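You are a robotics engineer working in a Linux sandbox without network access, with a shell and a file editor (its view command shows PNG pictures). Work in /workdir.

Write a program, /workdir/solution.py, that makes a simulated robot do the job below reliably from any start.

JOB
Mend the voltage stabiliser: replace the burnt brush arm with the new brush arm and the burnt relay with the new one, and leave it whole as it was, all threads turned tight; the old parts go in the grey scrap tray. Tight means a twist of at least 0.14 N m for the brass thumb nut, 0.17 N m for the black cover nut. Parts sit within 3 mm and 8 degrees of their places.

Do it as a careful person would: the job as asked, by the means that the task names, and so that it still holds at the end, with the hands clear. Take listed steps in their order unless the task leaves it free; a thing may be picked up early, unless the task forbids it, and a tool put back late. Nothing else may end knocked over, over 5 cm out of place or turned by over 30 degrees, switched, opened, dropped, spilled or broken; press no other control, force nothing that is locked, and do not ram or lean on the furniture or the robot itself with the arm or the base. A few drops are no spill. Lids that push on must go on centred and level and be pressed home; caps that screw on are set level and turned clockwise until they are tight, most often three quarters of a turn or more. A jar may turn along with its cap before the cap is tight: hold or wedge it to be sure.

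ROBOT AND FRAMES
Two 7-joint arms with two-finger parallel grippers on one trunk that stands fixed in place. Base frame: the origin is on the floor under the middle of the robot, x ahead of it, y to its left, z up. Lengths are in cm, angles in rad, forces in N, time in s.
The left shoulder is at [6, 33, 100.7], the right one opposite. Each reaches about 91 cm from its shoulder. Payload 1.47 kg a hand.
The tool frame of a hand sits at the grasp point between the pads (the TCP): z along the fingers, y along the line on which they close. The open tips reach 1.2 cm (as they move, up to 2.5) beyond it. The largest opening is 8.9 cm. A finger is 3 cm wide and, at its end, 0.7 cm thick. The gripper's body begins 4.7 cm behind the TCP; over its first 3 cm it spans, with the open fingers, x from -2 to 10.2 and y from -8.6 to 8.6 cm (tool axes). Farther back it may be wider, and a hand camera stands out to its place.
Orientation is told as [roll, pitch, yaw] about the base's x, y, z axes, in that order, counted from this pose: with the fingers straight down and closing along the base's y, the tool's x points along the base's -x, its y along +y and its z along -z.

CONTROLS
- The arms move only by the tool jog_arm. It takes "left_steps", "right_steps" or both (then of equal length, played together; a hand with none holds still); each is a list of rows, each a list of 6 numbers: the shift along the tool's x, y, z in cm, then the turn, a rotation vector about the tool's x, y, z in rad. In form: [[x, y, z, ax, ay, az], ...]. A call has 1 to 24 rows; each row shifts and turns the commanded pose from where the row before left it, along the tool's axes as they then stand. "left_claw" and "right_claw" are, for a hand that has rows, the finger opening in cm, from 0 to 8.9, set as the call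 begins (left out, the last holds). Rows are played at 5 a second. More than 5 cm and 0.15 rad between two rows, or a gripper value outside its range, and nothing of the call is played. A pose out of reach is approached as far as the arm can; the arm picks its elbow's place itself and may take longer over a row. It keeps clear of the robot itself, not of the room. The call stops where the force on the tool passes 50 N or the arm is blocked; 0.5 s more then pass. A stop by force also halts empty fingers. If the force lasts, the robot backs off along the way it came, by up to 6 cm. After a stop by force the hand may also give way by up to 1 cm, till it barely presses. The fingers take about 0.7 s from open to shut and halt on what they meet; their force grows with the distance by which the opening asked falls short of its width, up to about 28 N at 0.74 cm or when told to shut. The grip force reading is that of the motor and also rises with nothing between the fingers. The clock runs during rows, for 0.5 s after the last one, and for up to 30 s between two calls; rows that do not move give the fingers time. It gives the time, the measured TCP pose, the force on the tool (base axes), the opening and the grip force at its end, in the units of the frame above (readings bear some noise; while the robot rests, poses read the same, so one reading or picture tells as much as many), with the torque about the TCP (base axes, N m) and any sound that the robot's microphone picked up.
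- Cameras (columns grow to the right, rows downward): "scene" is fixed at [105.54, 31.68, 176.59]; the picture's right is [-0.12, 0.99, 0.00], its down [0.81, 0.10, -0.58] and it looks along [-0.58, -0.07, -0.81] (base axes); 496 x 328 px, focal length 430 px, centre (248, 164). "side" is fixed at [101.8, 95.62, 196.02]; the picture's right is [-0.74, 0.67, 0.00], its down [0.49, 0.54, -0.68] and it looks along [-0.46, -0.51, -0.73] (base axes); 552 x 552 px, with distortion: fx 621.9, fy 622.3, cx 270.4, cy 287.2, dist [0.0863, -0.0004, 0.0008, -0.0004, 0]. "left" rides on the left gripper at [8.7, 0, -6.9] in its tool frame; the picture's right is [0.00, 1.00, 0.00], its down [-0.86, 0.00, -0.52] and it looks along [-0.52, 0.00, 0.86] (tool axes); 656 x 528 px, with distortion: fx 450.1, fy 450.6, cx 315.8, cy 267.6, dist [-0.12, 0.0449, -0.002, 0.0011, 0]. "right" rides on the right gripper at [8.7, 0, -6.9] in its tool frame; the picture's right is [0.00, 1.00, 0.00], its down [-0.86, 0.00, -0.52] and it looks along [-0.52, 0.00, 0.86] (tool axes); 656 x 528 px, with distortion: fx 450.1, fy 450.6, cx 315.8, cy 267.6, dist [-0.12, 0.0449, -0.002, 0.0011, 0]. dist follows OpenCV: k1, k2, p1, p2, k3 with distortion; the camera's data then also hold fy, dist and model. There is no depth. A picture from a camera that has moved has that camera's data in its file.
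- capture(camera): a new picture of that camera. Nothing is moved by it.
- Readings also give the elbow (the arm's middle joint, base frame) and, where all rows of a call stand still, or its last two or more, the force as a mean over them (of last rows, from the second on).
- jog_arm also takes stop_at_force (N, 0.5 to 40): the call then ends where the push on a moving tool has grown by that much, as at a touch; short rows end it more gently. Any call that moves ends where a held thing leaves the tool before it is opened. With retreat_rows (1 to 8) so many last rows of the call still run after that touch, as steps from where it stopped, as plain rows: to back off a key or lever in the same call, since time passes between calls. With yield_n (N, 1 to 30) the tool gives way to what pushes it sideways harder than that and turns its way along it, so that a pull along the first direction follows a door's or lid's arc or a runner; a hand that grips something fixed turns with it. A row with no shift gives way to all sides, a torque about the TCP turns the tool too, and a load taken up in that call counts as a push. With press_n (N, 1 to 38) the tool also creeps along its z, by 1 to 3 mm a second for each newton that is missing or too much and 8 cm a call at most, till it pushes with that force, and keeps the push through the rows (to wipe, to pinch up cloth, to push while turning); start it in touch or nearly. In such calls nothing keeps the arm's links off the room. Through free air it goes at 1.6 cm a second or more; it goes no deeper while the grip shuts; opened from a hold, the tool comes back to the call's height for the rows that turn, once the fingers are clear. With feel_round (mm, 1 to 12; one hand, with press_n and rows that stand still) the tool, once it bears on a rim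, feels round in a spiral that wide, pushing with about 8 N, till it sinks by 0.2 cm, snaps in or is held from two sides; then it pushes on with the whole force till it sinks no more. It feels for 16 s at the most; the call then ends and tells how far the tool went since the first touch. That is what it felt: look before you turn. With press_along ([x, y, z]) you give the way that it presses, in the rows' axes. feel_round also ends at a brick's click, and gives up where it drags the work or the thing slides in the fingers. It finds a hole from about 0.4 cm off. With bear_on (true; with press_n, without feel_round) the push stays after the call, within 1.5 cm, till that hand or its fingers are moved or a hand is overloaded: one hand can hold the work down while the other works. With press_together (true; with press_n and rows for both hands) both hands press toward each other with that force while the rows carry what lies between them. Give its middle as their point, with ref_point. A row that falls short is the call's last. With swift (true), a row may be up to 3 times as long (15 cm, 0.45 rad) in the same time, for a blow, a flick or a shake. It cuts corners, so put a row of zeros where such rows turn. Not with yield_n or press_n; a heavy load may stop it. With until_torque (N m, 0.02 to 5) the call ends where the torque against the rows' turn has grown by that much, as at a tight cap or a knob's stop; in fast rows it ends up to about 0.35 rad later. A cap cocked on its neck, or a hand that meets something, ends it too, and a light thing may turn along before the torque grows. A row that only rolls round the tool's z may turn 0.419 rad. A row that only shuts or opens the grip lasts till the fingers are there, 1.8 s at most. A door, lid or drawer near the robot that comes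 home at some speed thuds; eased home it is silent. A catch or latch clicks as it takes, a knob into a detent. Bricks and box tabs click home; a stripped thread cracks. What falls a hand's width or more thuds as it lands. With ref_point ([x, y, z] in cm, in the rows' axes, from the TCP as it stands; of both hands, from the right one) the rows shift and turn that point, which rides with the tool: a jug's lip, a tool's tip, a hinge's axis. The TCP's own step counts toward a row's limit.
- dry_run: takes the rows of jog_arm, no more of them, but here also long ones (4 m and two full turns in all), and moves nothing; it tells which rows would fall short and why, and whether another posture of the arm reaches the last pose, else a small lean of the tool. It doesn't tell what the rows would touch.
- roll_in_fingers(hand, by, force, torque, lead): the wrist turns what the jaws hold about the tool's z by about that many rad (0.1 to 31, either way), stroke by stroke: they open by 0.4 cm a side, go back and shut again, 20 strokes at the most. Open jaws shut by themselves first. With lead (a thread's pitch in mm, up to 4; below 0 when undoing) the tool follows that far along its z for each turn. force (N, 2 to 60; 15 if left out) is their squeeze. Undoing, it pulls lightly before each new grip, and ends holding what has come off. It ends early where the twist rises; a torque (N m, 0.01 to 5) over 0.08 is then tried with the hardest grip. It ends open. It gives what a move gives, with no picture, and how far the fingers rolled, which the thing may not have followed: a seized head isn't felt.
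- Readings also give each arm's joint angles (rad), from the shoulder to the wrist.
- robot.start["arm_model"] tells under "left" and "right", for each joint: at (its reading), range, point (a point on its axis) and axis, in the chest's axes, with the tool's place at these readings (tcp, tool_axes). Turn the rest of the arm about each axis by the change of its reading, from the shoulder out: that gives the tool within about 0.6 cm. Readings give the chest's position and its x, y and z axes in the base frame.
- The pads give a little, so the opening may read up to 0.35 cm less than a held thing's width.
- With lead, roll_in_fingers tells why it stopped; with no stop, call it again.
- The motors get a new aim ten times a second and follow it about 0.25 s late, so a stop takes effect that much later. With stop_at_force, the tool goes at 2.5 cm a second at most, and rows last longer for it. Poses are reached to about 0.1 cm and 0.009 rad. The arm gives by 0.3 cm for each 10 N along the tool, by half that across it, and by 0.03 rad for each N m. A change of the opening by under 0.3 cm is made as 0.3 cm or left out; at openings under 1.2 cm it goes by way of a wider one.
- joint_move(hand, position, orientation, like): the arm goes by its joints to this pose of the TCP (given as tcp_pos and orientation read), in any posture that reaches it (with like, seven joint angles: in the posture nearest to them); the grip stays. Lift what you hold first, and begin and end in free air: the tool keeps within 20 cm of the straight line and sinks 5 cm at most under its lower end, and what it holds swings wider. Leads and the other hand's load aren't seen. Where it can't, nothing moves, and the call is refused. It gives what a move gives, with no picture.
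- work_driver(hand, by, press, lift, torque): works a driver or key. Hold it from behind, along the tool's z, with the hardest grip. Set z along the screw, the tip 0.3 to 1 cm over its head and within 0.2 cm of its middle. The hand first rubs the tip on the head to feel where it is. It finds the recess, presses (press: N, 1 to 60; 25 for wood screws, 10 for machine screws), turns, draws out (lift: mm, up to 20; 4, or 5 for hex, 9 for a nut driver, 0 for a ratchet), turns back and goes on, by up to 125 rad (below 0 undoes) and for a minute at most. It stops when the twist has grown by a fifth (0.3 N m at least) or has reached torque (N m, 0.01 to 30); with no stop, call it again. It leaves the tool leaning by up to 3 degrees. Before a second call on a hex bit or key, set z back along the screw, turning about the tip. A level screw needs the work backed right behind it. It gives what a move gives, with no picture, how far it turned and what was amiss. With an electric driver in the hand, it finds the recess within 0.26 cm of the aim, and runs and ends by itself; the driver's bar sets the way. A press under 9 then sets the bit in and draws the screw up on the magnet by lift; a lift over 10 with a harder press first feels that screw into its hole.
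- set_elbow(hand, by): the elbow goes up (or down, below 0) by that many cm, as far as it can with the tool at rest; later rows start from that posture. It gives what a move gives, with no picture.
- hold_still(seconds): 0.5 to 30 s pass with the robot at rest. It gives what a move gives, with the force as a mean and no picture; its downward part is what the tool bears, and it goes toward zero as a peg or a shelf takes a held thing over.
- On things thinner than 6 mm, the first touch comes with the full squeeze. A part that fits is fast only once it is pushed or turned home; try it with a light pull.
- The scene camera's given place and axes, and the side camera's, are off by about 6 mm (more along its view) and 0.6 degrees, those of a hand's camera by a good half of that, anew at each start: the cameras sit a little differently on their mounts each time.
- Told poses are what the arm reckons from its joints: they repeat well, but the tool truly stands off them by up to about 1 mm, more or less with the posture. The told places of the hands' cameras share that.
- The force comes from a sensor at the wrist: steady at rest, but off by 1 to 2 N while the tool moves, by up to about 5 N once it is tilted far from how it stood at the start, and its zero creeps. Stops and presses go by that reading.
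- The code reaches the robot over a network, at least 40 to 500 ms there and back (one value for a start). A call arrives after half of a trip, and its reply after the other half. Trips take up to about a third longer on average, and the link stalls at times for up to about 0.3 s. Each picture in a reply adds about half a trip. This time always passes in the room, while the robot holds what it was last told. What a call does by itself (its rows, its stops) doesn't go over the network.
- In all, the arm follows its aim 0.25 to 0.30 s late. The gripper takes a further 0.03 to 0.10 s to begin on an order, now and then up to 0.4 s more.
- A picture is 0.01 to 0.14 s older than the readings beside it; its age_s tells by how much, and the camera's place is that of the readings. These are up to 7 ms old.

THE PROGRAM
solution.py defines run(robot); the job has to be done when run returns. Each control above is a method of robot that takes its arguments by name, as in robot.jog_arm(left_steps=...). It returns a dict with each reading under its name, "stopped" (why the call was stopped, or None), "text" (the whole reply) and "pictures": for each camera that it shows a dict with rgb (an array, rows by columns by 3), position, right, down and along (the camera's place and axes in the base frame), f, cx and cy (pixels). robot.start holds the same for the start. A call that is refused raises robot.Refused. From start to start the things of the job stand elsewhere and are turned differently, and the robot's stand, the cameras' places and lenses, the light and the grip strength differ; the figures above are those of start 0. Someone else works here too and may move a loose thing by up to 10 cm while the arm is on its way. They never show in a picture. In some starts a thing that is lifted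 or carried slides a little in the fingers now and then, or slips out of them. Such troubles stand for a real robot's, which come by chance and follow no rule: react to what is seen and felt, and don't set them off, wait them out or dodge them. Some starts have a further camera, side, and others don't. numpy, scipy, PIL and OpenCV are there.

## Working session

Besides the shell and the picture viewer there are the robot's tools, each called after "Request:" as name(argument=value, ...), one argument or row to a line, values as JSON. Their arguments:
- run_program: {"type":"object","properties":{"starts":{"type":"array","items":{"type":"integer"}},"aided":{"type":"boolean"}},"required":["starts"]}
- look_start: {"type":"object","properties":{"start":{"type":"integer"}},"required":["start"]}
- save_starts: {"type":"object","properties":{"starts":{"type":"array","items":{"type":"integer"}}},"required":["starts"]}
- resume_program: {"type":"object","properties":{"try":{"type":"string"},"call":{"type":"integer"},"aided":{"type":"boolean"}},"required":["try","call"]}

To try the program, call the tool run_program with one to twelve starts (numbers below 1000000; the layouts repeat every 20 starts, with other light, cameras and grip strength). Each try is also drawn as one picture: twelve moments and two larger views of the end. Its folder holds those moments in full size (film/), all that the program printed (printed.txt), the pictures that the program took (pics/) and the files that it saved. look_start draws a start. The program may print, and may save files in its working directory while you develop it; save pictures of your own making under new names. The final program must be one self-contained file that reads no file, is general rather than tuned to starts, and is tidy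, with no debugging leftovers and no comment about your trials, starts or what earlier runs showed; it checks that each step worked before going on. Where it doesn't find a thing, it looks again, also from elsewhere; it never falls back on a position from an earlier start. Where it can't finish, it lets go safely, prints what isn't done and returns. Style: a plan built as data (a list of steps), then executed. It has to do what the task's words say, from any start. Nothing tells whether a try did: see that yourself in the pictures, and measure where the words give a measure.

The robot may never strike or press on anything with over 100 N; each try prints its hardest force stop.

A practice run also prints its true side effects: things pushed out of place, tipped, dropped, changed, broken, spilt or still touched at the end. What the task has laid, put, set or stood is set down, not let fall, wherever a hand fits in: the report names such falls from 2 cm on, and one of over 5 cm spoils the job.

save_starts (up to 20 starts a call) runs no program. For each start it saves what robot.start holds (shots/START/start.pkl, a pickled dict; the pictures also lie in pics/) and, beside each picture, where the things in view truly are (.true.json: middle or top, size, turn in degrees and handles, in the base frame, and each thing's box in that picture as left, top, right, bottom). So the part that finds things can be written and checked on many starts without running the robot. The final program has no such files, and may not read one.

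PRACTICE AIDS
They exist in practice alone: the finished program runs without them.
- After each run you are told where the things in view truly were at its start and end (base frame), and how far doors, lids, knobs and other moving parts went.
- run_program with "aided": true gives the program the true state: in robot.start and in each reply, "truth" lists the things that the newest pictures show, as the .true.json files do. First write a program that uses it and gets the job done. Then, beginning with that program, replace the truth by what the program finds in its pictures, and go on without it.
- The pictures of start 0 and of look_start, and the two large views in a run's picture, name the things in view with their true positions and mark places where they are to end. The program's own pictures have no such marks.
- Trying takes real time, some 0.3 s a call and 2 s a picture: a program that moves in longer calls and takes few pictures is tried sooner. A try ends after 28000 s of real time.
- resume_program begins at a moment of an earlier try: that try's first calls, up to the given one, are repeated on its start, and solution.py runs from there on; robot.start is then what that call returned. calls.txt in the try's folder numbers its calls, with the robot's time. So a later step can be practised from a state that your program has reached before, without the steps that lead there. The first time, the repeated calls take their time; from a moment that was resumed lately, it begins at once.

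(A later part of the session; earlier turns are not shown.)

```bash
cd /workdir; ls -la . src dev runs; wc -l src/* dev/*.py; cat src/a_head.py
```

```text
.:
total 412
drwxr-xr-x  8 agent agent   4096 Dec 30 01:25 .
drwxr-xr-x 22 root  root    4096 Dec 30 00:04 ..
drwxr-xr-x  2 agent agent   4096 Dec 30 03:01 dev
drwxr-xr-x  2 agent agent   4096 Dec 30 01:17 pics
drwxr-xr-x 31 agent agent   4096 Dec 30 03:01 runs
drwxr-xr-x 22 agent agent   4096 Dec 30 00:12 shots
-rw-r--r--  1 agent agent 385188 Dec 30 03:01 solution.py
drwxr-xr-x  2 agent agent   4096 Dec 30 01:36 src
drwxr-xr-x  3 agent agent   4096 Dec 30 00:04 start0

dev:
total 184
drwxr-xr-x 2 agent agent  4096 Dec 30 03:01 .
drwxr-xr-x 8 agent agent  4096 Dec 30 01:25 ..
-rw-r--r-- 1 agent agent  3764 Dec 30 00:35 base.py
-rw-r--r-- 1 agent agent   784 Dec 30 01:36 build.py
-rw-r--r-- 1 agent agent   864 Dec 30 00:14 e1.py
-rw-r--r-- 1 agent agent  1035 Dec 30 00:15 e2.py
-rw-r--r-- 1 agent agent   411 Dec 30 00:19 e3.py
-rw-r--r-- 1 agent agent  2842 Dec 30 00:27 e4.py
-rw-r--r-- 1 agent agent  2531 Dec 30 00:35 e5.py
-rw-r--r-- 1 agent agent  1701 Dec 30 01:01 e6.py
-rw-r--r-- 1 agent agent  2671 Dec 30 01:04 e7.py
-rw-r--r-- 1 agent agent   920 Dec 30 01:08 g1.py
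-rw-r--r-- 1 agent agent  1195 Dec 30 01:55 g10.py
-rw-r--r-- 1 agent agent  1377 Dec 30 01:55 g11.py
-rw-r--r-- 1 agent agent   782 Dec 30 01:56 g12.py
-rw-r--r-- 1 agent agent   292 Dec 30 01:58 g13.py
-rw-r--r-- 1 agent agent   363 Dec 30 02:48 g14.py
-rw-r--r-- 1 agent agent  1553 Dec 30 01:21 g2.py
-rw-r--r-- 1 agent agent  2612 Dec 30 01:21 g3.py
-rw-r--r-- 1 agent agent   928 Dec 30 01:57 g4.py
-rw-r--r-- 1 agent agent  1155 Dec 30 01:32 g5.py
-rw-r--r-- 1 agent agent   986 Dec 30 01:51 g6.py
-rw-r--r-- 1 agent agent  1275 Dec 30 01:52 g7.py
-rw-r--r-- 1 agent agent   377 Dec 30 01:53 g8.py
-rw-r--r-- 1 agent agent  1065 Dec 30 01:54 g9.py
-rw-r--r-- 1 agent agent   119 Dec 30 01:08 hdr.py
-rw-r--r-- 1 agent agent  1233 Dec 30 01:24 k2.py
-rw-r--r-- 1 agent agent  2446 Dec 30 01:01 kin.py
-rw-r--r-- 1 agent agent   196 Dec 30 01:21 m0.pkl
-rw-r--r-- 1 agent agent   419 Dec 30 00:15 mont.py
-rw-r--r-- 1 agent agent   602 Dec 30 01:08 mounts.pkl
-rw-r--r-- 1 agent agent   630 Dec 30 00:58 mp.py
-rw-r--r-- 1 agent agent  5583 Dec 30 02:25 off.py
-rw-r--r-- 1 agent agent   204 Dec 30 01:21 p0.pkl
-rw-r--r-- 1 agent agent  4881 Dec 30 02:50 spy.py
-rw-r--r-- 1 agent agent  6772 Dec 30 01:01 t.py
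-rw-r--r-- 1 agent agent 13689 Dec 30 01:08 vis.py
-rw-r--r-- 1 agent agent   679 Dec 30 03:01 x0.py
-rw-r--r-- 1 agent agent  5272 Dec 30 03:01 x1.py

runs:
total 124
drwxr-xr-x 31 agent agent 4096 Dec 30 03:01 .
drwxr-xr-x  8 agent agent 4096 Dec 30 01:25 ..
drwxr-xr-x  4 agent agent 4096 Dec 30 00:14 002_start0
drwxr-xr-x  4 agent agent 4096 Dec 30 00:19 003_start0
drwxr-xr-x  4 agent agent 4096 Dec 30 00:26 004_start0
drwxr-xr-x  4 agent agent 4096 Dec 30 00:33 005_start0
drwxr-xr-x  4 agent agent 4096 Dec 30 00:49 006_start0
drwxr-xr-x  4 agent agent 4096 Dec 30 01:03 007_start0
drwxr-xr-x  4 agent agent 4096 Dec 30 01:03 007_start21
drwxr-xr-x  4 agent agent 4096 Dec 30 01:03 007_start4
drwxr-xr-x  4 agent agent 4096 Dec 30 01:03 007_start42
drwxr-xr-x  4 agent agent 4096 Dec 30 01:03 007_start68
drwxr-xr-x  4 agent agent 4096 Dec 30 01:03 007_start97
drwxr-xr-x  4 agent agent 4096 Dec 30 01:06 008_start3
drwxr-xr-x  4 agent agent 4096 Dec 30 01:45 009_start0
drwxr-xr-x  4 agent agent 4096 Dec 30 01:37 009_start1
drwxr-xr-x  4 agent agent 4096 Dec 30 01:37 009_start2
drwxr-xr-x  4 agent agent 4096 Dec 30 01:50 009_start3
drwxr-xr-x  4 agent agent 4096 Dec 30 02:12 010_start0
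drwxr-xr-x  4 agent agent 4096 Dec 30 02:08 010_start1
drwxr-xr-x  4 agent agent 4096 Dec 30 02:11 010_start2
drwxr-xr-x  4 agent agent 4096 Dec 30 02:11 010_start3
drwxr-xr-x  4 agent agent 4096 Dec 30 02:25 011_start3
drwxr-xr-x  4 agent agent 4096 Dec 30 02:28 012_start3
drwxr-xr-x  3 agent agent 4096 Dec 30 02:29 013_start3
drwxr-xr-x  4 agent agent 4096 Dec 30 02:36 014_start3
drwxr-xr-x  4 agent agent 4096 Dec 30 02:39 015_start3
drwxr-xr-x  4 agent agent 4096 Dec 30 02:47 016_start3
drwxr-xr-x  4 agent agent 4096 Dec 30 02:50 017_start3
drwxr-xr-x  4 agent agent 4096 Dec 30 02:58 018_start3
drwxr-xr-x  4 agent agent 4096 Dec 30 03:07 019_start3

src:
total 76
drwxr-xr-x 2 agent agent  4096 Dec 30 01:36 .
drwxr-xr-x 8 agent agent  4096 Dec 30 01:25 ..
-rw-r--r-- 1 agent agent  5153 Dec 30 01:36 a_head.py
-rw-r--r-- 1 agent agent 16522 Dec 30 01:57 b_vision.py
-rw-r--r-- 1 agent agent  6779 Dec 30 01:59 c_things.py
-rw-r--r-- 1 agent agent  6091 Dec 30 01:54 d_hand.py
-rw-r--r-- 1 agent agent 22405 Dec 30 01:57 e_job.py
   156 src/a_head.py
   339 src/b_vision.py
   104 src/c_things.py
   126 src/d_hand.py
   500 src/e_job.py
    85 dev/base.py
    12 dev/build.py
    21 dev/e1.py
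    25 dev/e2.py
    12 dev/e3.py
    70 dev/e4.py
    52 dev/e5.py
    37 dev/e6.py
    56 dev/e7.py
    16 dev/g1.py
    22 dev/g10.py
    25 dev/g11.py
    12 dev/g12.py
     7 dev/g13.py
     4 dev/g14.py
    23 dev/g2.py
    32 dev/g3.py
    17 dev/g4.py
    12 dev/g5.py
    15 dev/g6.py
    17 dev/g7.py
     5 dev/g8.py
    18 dev/g9.py
     4 dev/hdr.py
    21 dev/k2.py
    62 dev/kin.py
    10 dev/mont.py
    14 dev/mp.py
    90 dev/off.py
    80 dev/spy.py
   160 dev/t.py
   301 dev/vis.py
    10 dev/x0.py
    81 dev/x1.py
  2653 total
"""Mends the voltage stabiliser: a new brush arm and a new relay, the burnt ones in the scrap tray.

The left hand does the work and measures everything by fitting edge models to the pictures of its
camera. The right hand holds the chassis down while the relay is pulled. Lengths are in cm.
"""
from collections import namedtuple

import cv2
import numpy as np
from scipy.ndimage import gaussian_filter1d
from scipy.spatial.transform import Rotation


class Trouble(Exception):
    """A step did not go as planned."""


# ---------------------------------------------------------------- frames and kinematics

DOWN = np.diag([-1.0, 1.0, -1.0])


def rot(v):
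    """The rotation matrix of a rotation vector."""
    return cv2.Rodrigues(np.asarray(v, float))[0]


def rotvec(R):
    return Rotation.from_matrix(R).as_rotvec()


def rot_z(a):
    c, s = np.cos(a), np.sin(a)
    return np.array([[c, -s, 0], [s, c, 0], [0, 0, 1.0]])


def wrap(a, period=2 * np.pi):
    return (a + period / 2) % period - period / 2


def length(v):
    return float(np.linalg.norm(v))


class Pose:
    """A rigid frame: its origin p and its axes R."""

    def __init__(self, p, R=None):
        self.p = np.array(p, float)
        self.R = np.eye(3) if R is None else np.array(R, float)

    def __matmul__(self, other):
        if isinstance(other, Pose):
            return Pose(self @ other.p, self.R @ other.R)
        return np.asarray(other, float) @ self.R.T + self.p

    def inverse(self):
        return Pose(-self.R.T @ self.p, self.R.T)

    def shifted(self, by):
        return Pose(self.p + by, self.R)

    def raised(self, by):
        return self.shifted([0, 0, by])

    def at_height(self, z):
        return self.raised(z - self.p[2])

    def turned(self, yaw):
        """The frame after a turn about the vertical through its origin."""
        return Pose(self.p, rot_z(yaw) @ self.R)

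    def nudged(self, step):
        """The frame after a shift and a turn along its own axes."""
        return Pose(self @ step[:3], self.R @ rot(step[3:]))

    def away(self, other):
        """The level distance to another frame."""
        return length((self.p - other.p)[:2])

    @property
    def yaw(self):
        return np.arctan2(self.R[1, 0], self.R[0, 0])

    @property
    def tilt(self):
        return np.arccos(np.clip(self.R[2, 2], -1, 1))


def upright(x, y, z, yaw=0.0):
    return Pose([x, y, z], rot_z(yaw))


def pointing_down(x, y, z, yaw=0.0):
    """A tool pose with the fingers straight down; its camera looks towards `yaw`."""
    return Pose([x, y, z], rot_z(yaw) @ DOWN)


def leaning(bearing, tilt, roll=0.0):
    """Tool axes with the fingers tilted out of the vertical towards a bearing."""
    return rot_z(bearing) @ rot([0, -tilt, 0]) @ DOWN @ rot_z(roll)


class Linkage:
    """Kinematics of one arm, from the robot's own arm model."""

    def __init__(self, model, chest):
        self.at = np.array(model["at"])
        self.limits = np.array(model["range"])
        self.points = np.array(model["point"]) + chest
        self.axes = np.array(model["axis"])
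        self.axes /= np.linalg.norm(self.axes, axis=1)[:, None]
        self.tcp = np.array(model["tcp"]) + chest
        self.tool = np.array(model["tool_axes"]).T
        self.shoulder = self.points[0]
        self.sign = np.sign(self.axes[0, 2])

    def forward(self, q):
        R, t, points, axes = np.eye(3), np.zeros(3), [], []
        for p, a, d in zip(self.points, self.axes, np.asarray(q) - self.at):
            points.append(R @ p + t)
            axes.append(R @ a)
            step = rot(a * d)
            t = t + R @ (p - step @ p)
            R = R @ step
        return R @ self.tcp + t, R @ self.tool, np.array(points), np.array(axes)

    def bearing(self, p):
        return np.arctan2(p[1] - self.shoulder[1], p[0] - self.shoulder[0])

    def solve(self, pose):
        """Joint angles for a pose with the elbow up, or None where there are none."""
        p, R = pose.p, pose.R
        bearing = self.bearing(p - 24.7 * R[:, 2])
        lean = np.arctan2(R[:, 2] @ rot_z(bearing)[:, 0], -R[2, 2])
        q = np.array([self.sign * bearing, 0.3, 0, 1.9, 0, 1.1 - lean, 0])
        _, now, _, axes = self.forward(q)
        q[6] = np.arctan2(np.cross(now[:, 0], R[:, 0]) @ axes[6], now[:, 0] @ R[:, 0])
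        free = [0, 1, 3, 4, 5, 6]
        for _ in range(40):
            at, now, points, axes = self.forward(q)
            error = np.r_[(p - at) / 30, cv2.Rodrigues(R @ now.T)[0].ravel()]
            if np.abs(error).max() < 5e-4:
                q[6] = wrap(q[6])
                return q
            J = np.c_[np.cross(axes, at - points) / 30, axes][free].T
            q[free] += np.clip(np.linalg.solve(J.T @ J + 1e-4 * np.eye(6), J.T @ error), -0.4, 0.4)
            q[3] = np.clip(q[3], 0.5, 3.1)
        return None

    def ease(self, pose):
        """How far the joints stay from their limits, and the elbow from straight; below 0: out of reach."""
        q = self.solve(pose)
        if q is None:
            return -1.0
        return min((q - self.limits[:, 0]).min(), (self.limits[:, 1] - q).min(), q[3] - 0.5)
```

```bash
cd /workdir; cat src/b_vision.py
```

```text
# ---------------------------------------------------------------- pictures


def ramp(value, low, high):
    return np.clip((value - low) / (high - low), 0, 1)


def cue_picture(name, rgb):
    """How much each pixel looks like a material, from 0 to 1."""
    r, g, b = cv2.split(rgb)
    total = r + g + b
    warm, yellow = (r - g) / (total + 40), (g - b) / (total + 40)
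    if name == "red":
        return ramp(warm - 1.5 * np.maximum(yellow, 0), 0.02, 0.2)
    if name == "green":
        return ramp(np.minimum(-warm, yellow + 0.05), 0.03, 0.12)
    if name == "yellow":
        return ramp(np.minimum(yellow, 2 * warm + 0.16), 0.08, 0.16)
    if name == "brown":
        return ramp(warm + yellow, 0.11, 0.19)
    if name == "cool":
        return ramp(warm + yellow, 0.06, 0.0) * ramp(-warm, 0.1, 0.05)
    if name == "white":
        return ramp(total, 180, 360) * ramp(np.abs(warm), 0.06, 0.03) * ramp(np.abs(yellow - 0.015), 0.06, 0.035)
    if name == "soot":
        return ramp(yellow, 0.04, 0.018) * ramp(warm, -0.005, 0.02) * ramp(warm, 0.14, 0.09) * ramp(total, 600, 350)
    if name == "wood":
        return ramp(warm + yellow, 0.02, 0.05) * ramp(warm, 0.2, 0.15) * ramp(total, 420, 340)
    raise KeyError(name)


def block(x, y, z):
    """The eight corners of a box that is given by its three ranges."""
    return np.array([[a, b, c] for a in x for b in y for c in z], float)


def tip_reach(opening):
    """How far the finger tips stand beyond the TCP."""
    return float(np.interp(opening, [0, 1.3, 2.3, 3.5, 5, 7, 8.9], [2.5, 2.55, 2.56, 2.5, 2.33, 1.9, 1.25]))


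def finger_blocks(opening, side):
    """Convex bodies, in tool axes, that enclose one finger and its link."""
    tip, inner = tip_reach(opening), opening / 2
    pad = block((-1.6, 1.6), side * (inner + np.array([-0.03, 0.8])), (tip + 0.1, tip - 4.2))
    back = block((-1.6, 1.6), side * (inner + np.array([0.3, 1.5])), (tip - 1.2, tip - 4.2))
    joint = block((-1.9, 1.9), side * (inner + np.array([0.3, 2.3])), (tip - 3.3, tip - 4.2))
    link = block((-1.9, 1.9), side * (inner + np.array([0.3, 4.6])), (-4.7,))
    return pad, back, np.r_[joint, link]


class View:
    """One picture with its camera; `mount` corrects the camera's told place, and `gain` its colours."""

    def __init__(self, picture, mount=None, gain=1.0):
        self.rgb = np.minimum(np.asarray(picture["rgb"]) * gain, 255.0 * np.min(gain)).astype(np.float32)
        u, _, vt = np.linalg.svd(np.array([picture[k] for k in ("right", "down", "along")], float).T)
        self.told = Pose(picture["position"], u @ vt)
        self.focal = np.array([picture["f"], picture.get("fy", picture["f"])])
        self.centre = np.array([picture["cx"], picture["cy"]])
        self.dist = np.array(picture.get("dist", np.zeros(5)), float)
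        self.mount = np.zeros(6) if mount is None else mount
        self.tool = None
        self.cues = {}
        self.clear = np.zeros(self.rgb.shape[:2], np.uint8)
        self.clear[3:-3, 3:-3] = 1

    @property
    def camera(self):
        return self.told.nudged(self.mount)

    def hide(self, corners):
        """Leaves out the part of the picture that a convex body covers."""
        cv2.fillConvexPoly(self.clear, cv2.convexHull(self.project(corners).astype(np.int32)), 0)
        return self

    def hide_fingers(self, tool, opening):
        self.tool = tool
        for side in (-1, 1):
            for corners in finger_blocks(opening, side):
                self.hide(tool @ corners)
        return self

    def project(self, points, camera=None):
        camera = camera or self.camera
        local = (points - camera.p) @ camera.R
        depth = np.maximum(local[..., 2], 0.5)
        x, y = np.clip(local[..., 0] / depth, -1.3, 1.3), np.clip(local[..., 1] / depth, -1.3, 1.3)
        k1, k2, p1, p2, k3 = self.dist
        r2 = x * x + y * y
        gain = 1 + r2 * (k1 + r2 * (k2 + r2 * k3))
        bent = [x * gain + 2 * p1 * x * y + p2 * (r2 + 2 * x * x),
                y * gain + 2 * p2 * x * y + p1 * (r2 + 2 * y * y)]
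        return np.stack(bent, -1) * self.focal + self.centre

    def cue(self, name):
        """The picture of a material; "-name" gives its opposite."""
        if name not in self.cues:
            self.cues[name] = (1 - self.cue(name[1:]) if name[0] == "-"
                               else cue_picture(name, cv2.GaussianBlur(self.rgb, (0, 0), 0.8)))
        return self.cues[name]

    @staticmethod
    def sample(picture, pixels):
        grid = pixels.reshape(-1, 2).astype(np.float32)
        grid = np.pad(grid, ((0, 1024 - len(grid) % 1024), (0, 0))).reshape(-1, 1024, 2)
        values = cv2.remap(picture, grid, None, cv2.INTER_LINEAR, borderMode=cv2.BORDER_REPLICATE)
        values = values.reshape(-1, *picture.shape[2:])[:pixels.size // 2]
        return values.reshape(pixels.shape[:-1] + picture.shape[2:])

    def sees(self, pixels):
        return self.sample(self.clear, pixels) > 0

    def materials(self, cues, pixels):
        """For each sample (the last axis but one), how much its pixel looks like its material."""
        values = np.zeros(pixels.shape[:-1])
        for cue in set(cues) - {""}:
            values[..., cues == cue] = self.sample(self.cue(cue), pixels[..., cues == cue, :])
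        return values


# ---------------------------------------------------------------- edge models


class Samples:
    """Points on a thing, each with a tangent, the side that is outside, and a material.

    On an edge, the material is the one that lies inside ("": any contrast). A sample with `facing`
    counts only while that direction faces the camera, and none counts behind one of the `solids`.
    """

    def __init__(self, *pieces, solids=()):
        self.pieces, self.solids = pieces, solids
        self.points, self.tangents, self.outward, self.facing, self.cue = (
            np.concatenate(column) for column in zip(*pieces))

    def shown(self, view, pose):
        towards = pose.inverse() @ view.camera.p - self.points
        shown = np.sum(towards * self.facing, 1) >= 0
        for corners in self.solids:
            ends = (corners[[0, -1], None] - self.points) / (towards + 1e-9)
            enters, leaves = ends.min(0).max(1), ends.max(0).min(1)
            shown &= (enters > leaves) | (enters < 0.01)
        return shown


def spots(cue, *points, facing=(0, 0, 0), tangent=(0, 0, 0), outward=(0, 0, 0)):
    def each(v):
        return np.tile(np.array(v, float), (len(points), 1))
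    return np.array(points, float), each(tangent), each(outward), each(facing), np.array([cue] * len(points), object)


def edge(a, b, outward, cue="", facing=(0, 0, 0), gap=0.2):
    a, b = np.array(a, float), np.array(b, float)
    span = length(b - a)
    margin = min(0.12 / span, 0.2)
    points = a + np.linspace(margin, 1 - margin, max(3, int(span / gap)))[:, None] * (b - a)
    return spots(cue, *points, facing=facing, tangent=(b - a) / span, outward=outward)


def rectangle(x, y, z, cue="", facing=0, gap=0.2, corner=0.0):
    """A level rectangle; with `facing` 1 only its near sides count, with -1 its far sides."""
    (x0, x1), (y0, y1) = x, y
    sides = [((x0 + corner, y0), (x1 - corner, y0), (0, -1, 0)), ((x0 + corner, y1), (x1 - corner, y1), (0, 1, 0)),
             ((x0, y0 + corner), (x0, y1 - corner), (-1, 0, 0)), ((x1, y0 + corner), (x1, y1 - corner), (1, 0, 0))]
    return [edge((*a, z), (*b, z), out, cue, facing * np.array(out), gap) for a, b, out in sides]


def circle(x, y, z, radius, cue="", facing=0, count=32):
    """A level circle; with `facing` 1 only its near half counts, with -1 its far half."""
    a = (np.arange(count) + 0.5) * 2 * np.pi / count
    outward = np.c_[np.cos(a), np.sin(a), 0 * a]
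    return ([x, y, z] + radius * outward, np.c_[-np.sin(a), np.cos(a), 0 * a], outward,
            facing * outward, np.array([cue] * count, object))


def trace(view, edges, pose, reach):
    """Looks across each visible edge sample for the edge in the picture.

    Gives the samples' indices, the pixels found, the normals and the edges' strengths.
    """
    pixels = view.project(pose @ edges.points)
    index = np.flatnonzero(edges.shown(view, pose) & view.sees(pixels))
    if not len(index):
        return index, np.zeros((0, 2)), np.zeros((0, 2)), np.zeros(0)
    points, pixels, cues = edges.points[index], pixels[index], edges.cue[index]
    along = view.project(pose @ (points + 0.05 * edges.tangents[index])) - pixels
    along /= np.linalg.norm(along, axis=1)[:, None] + 1e-9
    normals = along[:, ::-1] * [1, -1]
    outside = view.project(pose @ (points + 0.05 * edges.outward[index])) - pixels
    normals *= np.where(np.sum(normals * outside, 1) < 0, -1, 1)[:, None]
    offsets = np.arange(-reach - 2, reach + 2.01, 0.5)
    grid = pixels[:, None] + offsets[:, None] * normals[:, None]
    colours = sum(view.sample(view.rgb, grid + k * along[:, None]) for k in (-1.3, 0, 1.3)) / 3
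    colours = gaussian_filter1d(colours, 1.2, axis=1)
    slope = np.linalg.norm(colours[:, 2:] - colours[:, :-2], axis=2)
    strength = slope / (np.linalg.norm(colours[:, 1:-1], axis=2) + 60)
    material = np.pad(view.materials(cues, grid.swapaxes(0, 1)).T, ((0, 0), (3, 3)), mode="edge")
    merit = np.minimum(strength, 0.1) + 0.1 * strength
    merit *= np.clip(0.25 + 1.5 * (material[:, :-8] - material[:, 8:]), 0, 1)
    peak = np.zeros_like(slope, bool)
    peak[:, 1:-1] = (slope[:, 1:-1] > slope[:, :-2]) & (slope[:, 1:-1] >= slope[:, 2:])
    inner = offsets[1:-1]
    merit *= peak * (np.abs(inner) <= reach) * view.sees(grid[:, 1:-1]) / (1 + (inner / reach) ** 2)
    best = np.clip(merit.argmax(1), 1, len(inner) - 2)
    rows = np.arange(len(index))
    before, top, after = (slope[rows, best + k] for k in (-1, 0, 1))
    shift = inner[best] + 0.25 * np.clip((before - after) / np.minimum(before - 2 * top + after, -1e-6), -1, 1)
    weight = ramp(strength[rows, best], 0.008, 0.04) * (merit[rows, best] > 0)
    return index, pixels + shift[:, None] * normals, normals, weight


def fit(views, edges, pose, free=(0, 1, 5), reaches=(8, 5, 3, 2), axes=None, calibrate=False):
    """Moves an edge model onto the edges in the views.

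    `free` lists the shifts (0 to 2) and turns (3 to 5) that may change, along the base's axes or
    the given ones. With `calibrate` the views' camera mount is corrected along with it.
    Gives the pose, how well edges support it (from 0 to 1, mostly by its least certain direction),
    and the share of the samples that is visible.
    """
    free = list(free)
    axes = np.eye(3) if axes is None else axes
    count = len(free) + 6 * calibrate
    scale = np.where(np.r_[free, np.arange(6 * calibrate)] < 3, 1.0, 0.1)

    def moved(x):
        step = np.zeros(6)
        step[free] = x[:len(free)]
        return Pose(pose.p + axes @ step[:3], rot(axes @ step[3:]) @ pose.R)

    def misses(x):
        thing, gaps = moved(x), []
        for view, (index, found, normals, _) in zip(views, traces):
            camera = view.told.nudged(view.mount + (x[-6:] if calibrate else 0))
            gaps.append(np.sum(normals * (view.project(thing @ edges.points[index], camera) - found), 1))
        return np.concatenate(gaps)

    for reach in reaches:
        traces = [trace(view, edges, pose, reach) for view in views]
        strength = np.concatenate([t[3] for t in traces])
        if strength.sum() < 6:
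            return pose, 0.0, 0.0
        base = misses(np.zeros(count))
        J = np.array([(misses(step) - base) / 1e-3 for step in np.diag(scale) * 1e-3]).T
        x = np.zeros(count)
        for spread in np.geomspace(reach, max(0.5, reach / 6), 6):
            weight = strength / (1 + ((base + J @ x) / spread) ** 2) ** 2
            x = -np.linalg.solve(J.T @ (J * weight[:, None]) + 2.0 * np.eye(count), J.T @ (weight * base))
        pose = moved(x * scale)
        if calibrate:
            views[0].mount += (x * scale)[-6:]
    hits = np.minimum(2 * strength, 1) * (np.abs(base + J @ x) < 1.2)
    J = J[:, [k for k, axis in enumerate(free) if axis in (0, 1, 5)]]
    total = J.T @ J
    total += 0.01 * np.diag(np.diag(total)) + 1e-6 * np.eye(len(total))
    total[:2, :2] += 0.004 * np.trace(total[:2, :2]) * np.eye(2)
    weakest = np.linalg.eigvals(np.linalg.solve(total, J.T @ (J * hits[:, None]))).real.min()
    return pose, 0.7 * weakest + 0.3 * hits.mean(), len(hits) / sum(edges.shown(view, pose).sum() for view in views)


def likeness(view, marks, pose, shifts=np.zeros((1, 3)), seen=0.0):
    """How well the materials match a thing at a pose and at shifts of it, from -1 to 1."""
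    pixels = view.project(pose @ marks.points + shifts[:, None])
    shown = marks.shown(view, pose)
    counted = view.sees(pixels) & shown
    values = (2 * view.materials(marks.cue, pixels) - 1) * counted
    groups = [(marks.cue == cue) & shown for cue in set(marks.cue)]
    scores = [(values[:, g].sum(1) + 0.2) / (np.maximum(counted[:, g].sum(1), seen * g.sum()) + 0.5) for g in groups]
    return (np.mean(scores, 0) + np.min(scores, 0)) / 2


def search(view, shape, seed, span, keep=6):
    """The likeliest poses of a thing within a span of a seed, at the seed's height and slant."""
    step = shape.size / 9
    line = np.arange(-int(span / step), int(span / step) + 1) * step
    shifts = np.stack(np.meshgrid(line, line, [0.0]), -1).reshape(-1, 3)
    shifts = shifts[view.sees(view.project(seed.p + shifts)) | (np.linalg.norm(shifts, axis=1) < 2 * shape.size)]
    period = shape.period if seed.tilt < 0.05 else 2 * np.pi
    found = []
    for yaw in np.arange(0, max(period, 0.1) - 0.01, np.pi / 18):
        pose = seed.turned(yaw)
        score = likeness(view, shape.marks, pose, shifts, 0.8)
        found += [(score[k], pose.shifted(shifts[k])) for k in np.argsort(-score)[:60 if period == 0 else 8]]
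    chosen = []
    for score, pose in sorted(found, key=lambda f: -f[0]):
        if score > 0 and all(pose.away(c) > 2.2 * step or length(rotvec(c.R.T @ pose.R)) > 0.3 for c in chosen):
            chosen.append(pose)
        if len(chosen) == keep:
            break
    if period > np.pi:
        middle = shape.corners.mean(0)
        chosen += [pose.turned(np.pi).shifted(2 * (pose.R @ middle) * [1, 1, 0]) for pose in chosen[:3]]
    return chosen


def match(view, shape, starts, free=(0, 1, 5), slack=0.3, seen=0.3, axes=None, alike=(-0.6, 0.2)):
    """The best fit from some starting poses that are off by about `slack`, with its grade from 0 to 1.

    The grade drops where less than the share `seen` of the thing is in the picture, and over the
    range `alike` of its likeness.
    """
    best = (None, 0.0)
    free = [axis for axis in free if axis != 5 or shape.period]
    for start in starts:
        reach = np.clip(slack * view.focal[0] / length(view.camera.p - start.p), 3, 24)
        pose, share, visible = fit([view], shape.edges, start, free, np.geomspace(reach, 2, 5).round(), axes)
        grade = share * min(visible / seen, 1) * ramp(likeness(view, shape.marks, pose)[0], *alike)
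        if grade > best[1] and abs(pose.p[2] - start.p[2]) < max(1.5 * slack, 1):
            best = (pose, grade)
    return best


def around(pose, by):
    """A pose and four others beside it."""
    return [pose.shifted([x, y, 0]) for x, y in ((0, 0), (by, 0), (-by, 0), (0, by), (0, -by))]


def spot(view, shape, seed, span, free=(0, 1, 5), avoid=()):
    """The best fit of a thing anywhere within a span of a seed, away from the poses to avoid."""
    starts = [start for start in search(view, shape, seed, span) if all(start.away(p) > 1.5 for p in avoid)]
    pose, _ = match(view, shape, starts, free, shape.size / 6, 0.7, alike=(-0.2, 0.5))
    starts = around(pose, shape.size / 12) if pose else []
    return match(view, shape, starts, free, shape.size / 12, 0.7, alike=(-0.2, 0.5))


def finger_gain(view):
    """The gain for each colour that brings the fingers in a hand's view to a neutral dark grey."""
    fingers = cv2.erode(1 - view.clear, np.ones((35, 35), np.uint8)) > 0
    pixels = view.rgb[fingers]
    return 39 / pixels[pixels.sum(1) <= np.percentile(pixels.sum(1), 70)].mean(0)


def room_view(picture):
    """A view of a fixed camera, balanced on the floor and walls."""
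    pixels = np.asarray(picture["rgb"], float).reshape(-1, 3)
    grey = pixels[(np.ptp(pixels, axis=1) < 0.2 * pixels.max(1)) & (pixels.max(1) > np.median(pixels.max(1)))]
    return View(picture, gain=[166, 166, 176] / grey.mean(0) if len(grey) else 1.0)
```

```bash
cd /workdir; cat src/c_things.py src/d_hand.py
```

```text
# ---------------------------------------------------------------- the things of the job

# A shape's frame lies at its foot, with x along its long side. `corners` enclose it, `size` is its
# radius, and it looks the same after a turn by `period` (0: after any turn).
Shape = namedtuple("Shape", "edges marks corners size period")

WALL_TOP, COVER_TOP, STUD_TOP = 8.8, 9.0, 10.2
HUB = (-2.6, 0.4)  # the middle of the coil, on the chassis
PITCH = 0.1


def nut_shape(radius, height, cue):
    edges = Samples(circle(0, 0, height, radius, cue, -1), circle(0, 0, height, radius, "", 1, 12),
                    circle(0, 0, 0, radius, cue, 1, 20), circle(0, 0, height, 0.27, count=16))
    marks = Samples(circle(0, 0, height, 0.7 * radius, cue, count=8), circle(0, 0, 0.4, radius, cue, 1, 6),
                    circle(0, 0, height, 1.35 * radius, "-" + cue, -1, 10),
                    circle(0, 0, 0, 1.35 * radius, "-" + cue, 1, 10))
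    return Shape(edges, marks, block((-radius, radius), (-radius, radius), (0, height)), 1.8, 0)


def arm_shape(cue):
    edges = Samples(*rectangle((-0.9, 4), (-0.8, 0.8), 1, cue, -1), *rectangle((-0.9, 4), (-0.8, 0.8), 1, "", 1),
                    *rectangle((-0.9, 4), (-0.8, 0.8), 0, cue, 1, 0.4),
                    *rectangle((2.1, 3.8), (-0.3, 0.3), 1.02, "yellow", gap=0.12),
                    circle(0, 0, 1, 0.27, count=12), circle(1.2, 0, 1, 0.21, count=12))
    marks = Samples(spots(cue, *[(x, y, 1) for x in (-0.6, 0.6, 1.7, 3.6) for y in (-0.55, 0.55)]),
                    spots("yellow", (2.4, 0, 1), (3, 0, 1), (3.5, 0, 1)),
                    *rectangle((-1.4, 4.5), (-1.3, 1.3), 1, "-" + cue, -1, 1.5),
                    *rectangle((-1.4, 4.5), (-1.3, 1.3), 0, "-" + cue, 1, 1.5))
    return Shape(edges, marks, block((-0.9, 4), (-0.8, 0.8), (-0.6, 1)), 2.5, 2 * np.pi)


def relay_shape():
    x, y = (-1.4, 1.4), (-1.05, 1.05)
    edges = Samples(*rectangle(x, y, 3.3, "brown", -1, 0.15), *rectangle(x, y, 3.3, "", 1, 0.15),
                    *rectangle(x, y, 0, "brown", 1, 0.15))
    marks = Samples(*rectangle((-1.2, 1.2), (-0.85, 0.85), 3.3, "brown", gap=1), *rectangle(x, y, 0.6, "brown", 1, 1),
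                    *rectangle((-1.9, 1.9), (-1.55, 1.55), 3.3, "-brown", -1, 1),
                    *rectangle((-1.9, 1.9), (-1.55, 1.55), 0, "-brown", 1, 1))
    return Shape(edges, marks, block(x, y, (-0.8, 3.3)), 2.4, np.pi)


def tray_shape(half_x, half_y, height, cue):
    x, y = np.array([-half_x, half_x]), np.array([-half_y, half_y])
    edges = Samples(*rectangle(x, y, height, cue, -1, 0.3, 1), *rectangle(x, y, 0.1, "", 1, 0.6, 1),
                    *rectangle(x + [0.3, -0.3], y + [0.3, -0.3], height, "", 1, 0.6, 1))
    marks = Samples(*rectangle(x * 0.82, y * 0.82, height / 2, cue, gap=3),
                    *[piece for other in ("-" + cue, "wood") for z, facing in ((height, -1), (0, 1))
                      for piece in rectangle(x * 1.18, y * 1.18, z, other, facing, 3)])
    return Shape(edges, marks, block(x, y, (0, height)), 8.5, np.pi)


def cover_shape():
    x, y = (-8.55, 8.55), (-6.1, 6.1)
    skirts = [edge((8.55 * e, *a), (8.55 * e, *b), out, "red", (e, 0, 0), 0.6) for e in (1, -1)
              for a, b, out in (((-6.1, 0.8), (6.1, 0.8), (0, 0, -1)), ((-6.1, 1), (-6.1, 8.5), (0, -1, 0)),
                                ((6.1, 1), (6.1, 8.5), (0, 1, 0)))]
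    edges = Samples(*rectangle(x, y, COVER_TOP, "red", -1, 0.3, 0.3), *rectangle(x, y, COVER_TOP, "", 1, 0.4, 0.3), *skirts)
    marks = Samples(*rectangle((-7.4, 7.4), (-5, 5), COVER_TOP, "red", gap=3),
                    *[spots("red", (8.55 * e, -5, 2), (8.55 * e, 5, 2), facing=(e, 0, 0)) for e in (1, -1)],
                    spots("cool", (-2.5, 0, 12), (0, 0, 12), (2.5, 0, 12)),
                    *rectangle((-9.7, 9.7), (-7.2, 7.2), COVER_TOP, "-red", -1, 3),
                    spots("-red", *[(a, b, COVER_TOP) for a in (-6, 0, 6) for b in (-7.2, 7.2)]))
    return Shape(edges, marks, block(x, y, (0.8, 12)), 7.0, np.pi)


def chassis_shape():
    x, sides = (-8.2, 8.2), ((-6, -5.7), (5.7, 6))
    solids = [block(x, y, (0, WALL_TOP)) for y in sides] + [block((-5.8, 0.6), (-2.8, 3.6), (0, 4.9))]
    walls = [piece for y in sides for piece in rectangle(x, y, WALL_TOP, "white", gap=0.7)]
    ends = [edge((8.19 * e, *a), (8.19 * e, *b), (e, 0, 0), "white", (-e, 0, 0), 0.45) for e in (1, -1)
            for a, b in (((-5.7, 0.84), (5.7, 0.84)), ((-5.7, 1), (-5.7, WALL_TOP)), ((5.7, 1), (5.7, WALL_TOP)))]
    board = rectangle((2.2, 7.75), (-3.2, 2.8), 1.26, "green", gap=0.4)
    coil = [circle(*HUB, 5.01, 2.88, count=40), circle(*HUB, 5.53, 1.7, "", -1)]
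    marks = Samples(circle(*HUB, 5, 3.3, "brown", count=10), spots("green", (7.2, 2.2, 1.26), (5.5, 2.2, 1.26), (7.3, -2.8, 1.26)),
                    spots("white", *[(a, b, 7.5) for a in (-7, -3.5, 0, 3.5, 7) for b in (-5.69, 5.69)]),
                    *rectangle((-9.4, 9.4), (-7, 7), WALL_TOP, "-white", -1, 3), solids=solids)
    return Shape(Samples(*walls, *ends, *board, *coil, solids=solids), marks, block(x, (-6, 6), (0, STUD_TOP)), 7.0, 2 * np.pi)


BLACK_NUT, BRASS_NUT, RELAY = nut_shape(1.17, 1.6, "cool"), nut_shape(1.08, 1.5, "brown"), relay_shape()
SHAPES = {"cover": cover_shape(), "chassis": chassis_shape(),
          "spares tray": tray_shape(5.5, 7, 1.6, "green"), "scrap tray": tray_shape(6.5, 5.5, 2.8, "cool"),
          "first cover nut": BLACK_NUT, "second cover nut": BLACK_NUT, "brass nut": BRASS_NUT,
          "burnt arm": arm_shape("soot"), "new arm": arm_shape("white"), "burnt relay": RELAY, "new relay": RELAY}

# Where the parts belong: the thing that bears them, and their place on it.
SEATS = {"cover": ("chassis", upright(0, 0, 0)),
         "first cover nut": ("cover", upright(7, 4, COVER_TOP)),
         "second cover nut": ("cover", upright(-7, -4, COVER_TOP)),
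         "brass nut": ("chassis", upright(-2.6, 0.4, 6.6)),
         "burnt arm": ("chassis", upright(-2.6, 0.4, 5.6)), "new arm": ("chassis", upright(-2.6, 0.4, 5.6)),
         "burnt relay": ("chassis", upright(4.8, -0.8, 3.3)), "new relay": ("chassis", upright(4.8, -0.8, 3.3))}

# How the parts are held: the tool's pose in their frame, their width there, and the opening around them.
Grip = namedtuple("Grip", "pose width opening")
BLACK_GRIP, ARM_GRIP = Grip(pointing_down(0, 0, 2.85), 2.35, 3.4), Grip(pointing_down(1, 0, 2.78), 1.6, 2.7)
RELAY_GRIP = Grip(pointing_down(0, 0, 3.6, -np.pi / 2), 2.8, 3.8)
GRIPS = {"cover": Grip(pointing_down(0, 0, 12.7), 1.4, 3.4),
         "first cover nut": BLACK_GRIP, "second cover nut": BLACK_GRIP,
         "brass nut": Grip(pointing_down(0, 0, 2.82), 2.15, 3.2),
         "burnt arm": ARM_GRIP, "new arm": ARM_GRIP, "burnt relay": RELAY_GRIP, "new relay": RELAY_GRIP}


# ---------------------------------------------------------------- a hand

STILL = [0.0] * 6
ARM_SPAN = 71.0  # from the shoulder to the wrist, with the elbow still bent
STROKE = 2.6  # how far the wrist rolls to either side


class Hand:
    """One arm with its gripper and its camera."""

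    def __init__(self, robot, side):
        self.robot, self.side = robot, side
        self.linkage = Linkage(robot.start["arm_model"][side], np.array(robot.start["chest position"]))
        self.mount = np.zeros(6)
        self.read(robot.start)
        first = View(robot.start["pictures"][side])
        self.lens = self.pose.inverse() @ first.told
        self.gain = finger_gain(first.hide_fingers(self.pose, self.opening))

    def read(self, reply):
        own = {key[len(self.side) + 1:]: value for key, value in reply.items() if key.startswith(self.side + "_")}
        self.pose = Pose(own["tcp_pos"], Rotation.from_euler("xyz", own["orientation"]).as_matrix() @ DOWN)
        self.force = np.array(own.get("mean force", own["contact_force"]))
        self.torque = np.array(own["wrist_torque"])
        self.opening = own["width"]
        self.twist = self.linkage.sign * own["joint angles"][6]
        return reply.get("stopped")

    def view(self):
        """A new picture, with the hand's own fingers left out."""
        view = View(self.robot.capture(camera=self.side)["pictures"][self.side], self.mount, self.gain)
        return view.hide_fingers(view.told @ self.lens.inverse(), self.opening)

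    def overreach(self, pose):
        """By how much a pose lies beyond the arm's comfortable reach."""
        return length(pose @ [0, 0, -24.7] - self.linkage.shoulder) - ARM_SPAN

    def within_reach(self, pose):
        """The pose, drawn towards the shoulder as far as it has to be."""
        inward = -0.25 * rot_z(self.linkage.bearing(pose.p))[:, 0]
        for _ in range(200):
            if self.overreach(pose) > 0:
                pose = pose.shifted(inward)
        return pose

    def twist_at(self, pose):
        """How far the wrist is rolled, clockwise, at a pose whose fingers point about down."""
        return wrap(self.linkage.bearing(pose.p) - np.arctan2(pose.R[0, 1] * -1, pose.R[1, 1]) + np.pi)

    def down_at(self, p, twist=0.0):
        """The pose with the fingers straight down and the wrist rolled by `twist`."""
        return pointing_down(*p, self.linkage.bearing(p) + np.pi - twist)

    def jog(self, rows, claw=None, **options):
        """Plays rows, and tells why they were stopped, if they were."""
        if claw is not None:
            options[self.side + "_claw"] = float(claw)
        rows = np.asarray(rows, float).tolist()
        for first in range(0, len(rows), 24):
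            stopped = self.read(self.robot.jog_arm(**{self.side + "_steps": rows[first:first + 24]}, **options))
            if stopped:
                return stopped
        return None

    def rows_to(self, goal, pace, spin=0.0):
        """Rows along a straight line; of the ways to roll there, the one nearest to `spin`."""
        start = self.pose
        change = start.R.T @ goal.R
        roll = np.arctan2(change[1, 0] - change[0, 1], change[0, 0] + change[1, 1])
        roll = spin + wrap(roll - spin)
        swing = rotvec(change @ rot_z(-roll))
        count = int(max(length(goal.p - start.p) / pace, np.hypot(roll, length(swing)) / 0.145)) + 1
        way = [Pose(start.p + s * (goal.p - start.p), start.R @ rot(s * swing) @ rot_z(s * roll))
               for s in np.linspace(0, 1, count + 1)]
        steps = [a.inverse() @ b for a, b in zip(way, way[1:])]
        return [np.r_[step.p, rotvec(step.R)] for step in steps]

    def move(self, goal, claw=None, pace=3.0, spin=0.0):
        """Goes straight to a pose through free air."""
        stopped = self.jog(self.rows_to(goal, pace, spin) + [STILL], claw)
        if stopped or length(goal.p - self.pose.p) > 1.5:
            raise Trouble(f"the {self.side} hand did not get through ({stopped or 'out of reach'})")

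    def cross(self, goal, claw=None):
        """Like move, with the wrist rolling the way for which it has room."""
        swing = wrap(self.linkage.bearing(goal.p) - self.linkage.bearing(self.pose.p))
        self.move(goal, claw, spin=self.twist_at(goal) - self.twist - swing)

    def swing(self, goal):
        """Goes to a pose by the joints, ending with the elbow up."""
        joints = self.linkage.solve(goal)
        if joints is None:
            raise Trouble(f"the {self.side} hand cannot reach its place")
        orientation = Rotation.from_matrix(goal.R @ DOWN).as_euler("xyz")
        stopped = self.read(self.robot.joint_move(hand=self.side, position=goal.p.tolist(),
                                                  orientation=orientation.tolist(), like=joints.tolist()))
        if stopped:
            raise Trouble(f"the {self.side} hand did not get through ({stopped})")

    def feel(self, goal, force=3.0, pace=0.15):
        """Goes straight towards a pose until it touches something, and tells whether it did."""
        return self.jog(self.rows_to(goal, pace), stop_at_force=force) is not None

    def settle(self, goal, tolerance=0.03):
        """Works off what is left of the way to a pose."""
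        for gain in (0.9, 0.7, 0.6, 0.5, 0.5):
            step = self.pose.inverse() @ goal
            turn = rotvec(step.R)
            if length(step.p[:2]) < tolerance and abs(step.p[2]) < 2 * tolerance and length(turn) < 0.004:
                return
            self.jog([gain * np.r_[step.p, turn]])

    def claw(self, opening):
        self.jog([STILL], opening)

    def roll(self, angle, lead=0.0, pace=0.415, then=(), **options):
        """Rolls clockwise about the fingers' axis, advancing by `lead` for each turn."""
        count = int(abs(angle) / pace) + 1
        return self.jog([[0, 0, lead * angle / count / (2 * np.pi), 0, 0, angle / count]] * count + list(then), **options)

    def weigh(self):
        """The upward force on the tool at rest."""
        self.jog([STILL] * 3)
        return self.force[2]
```

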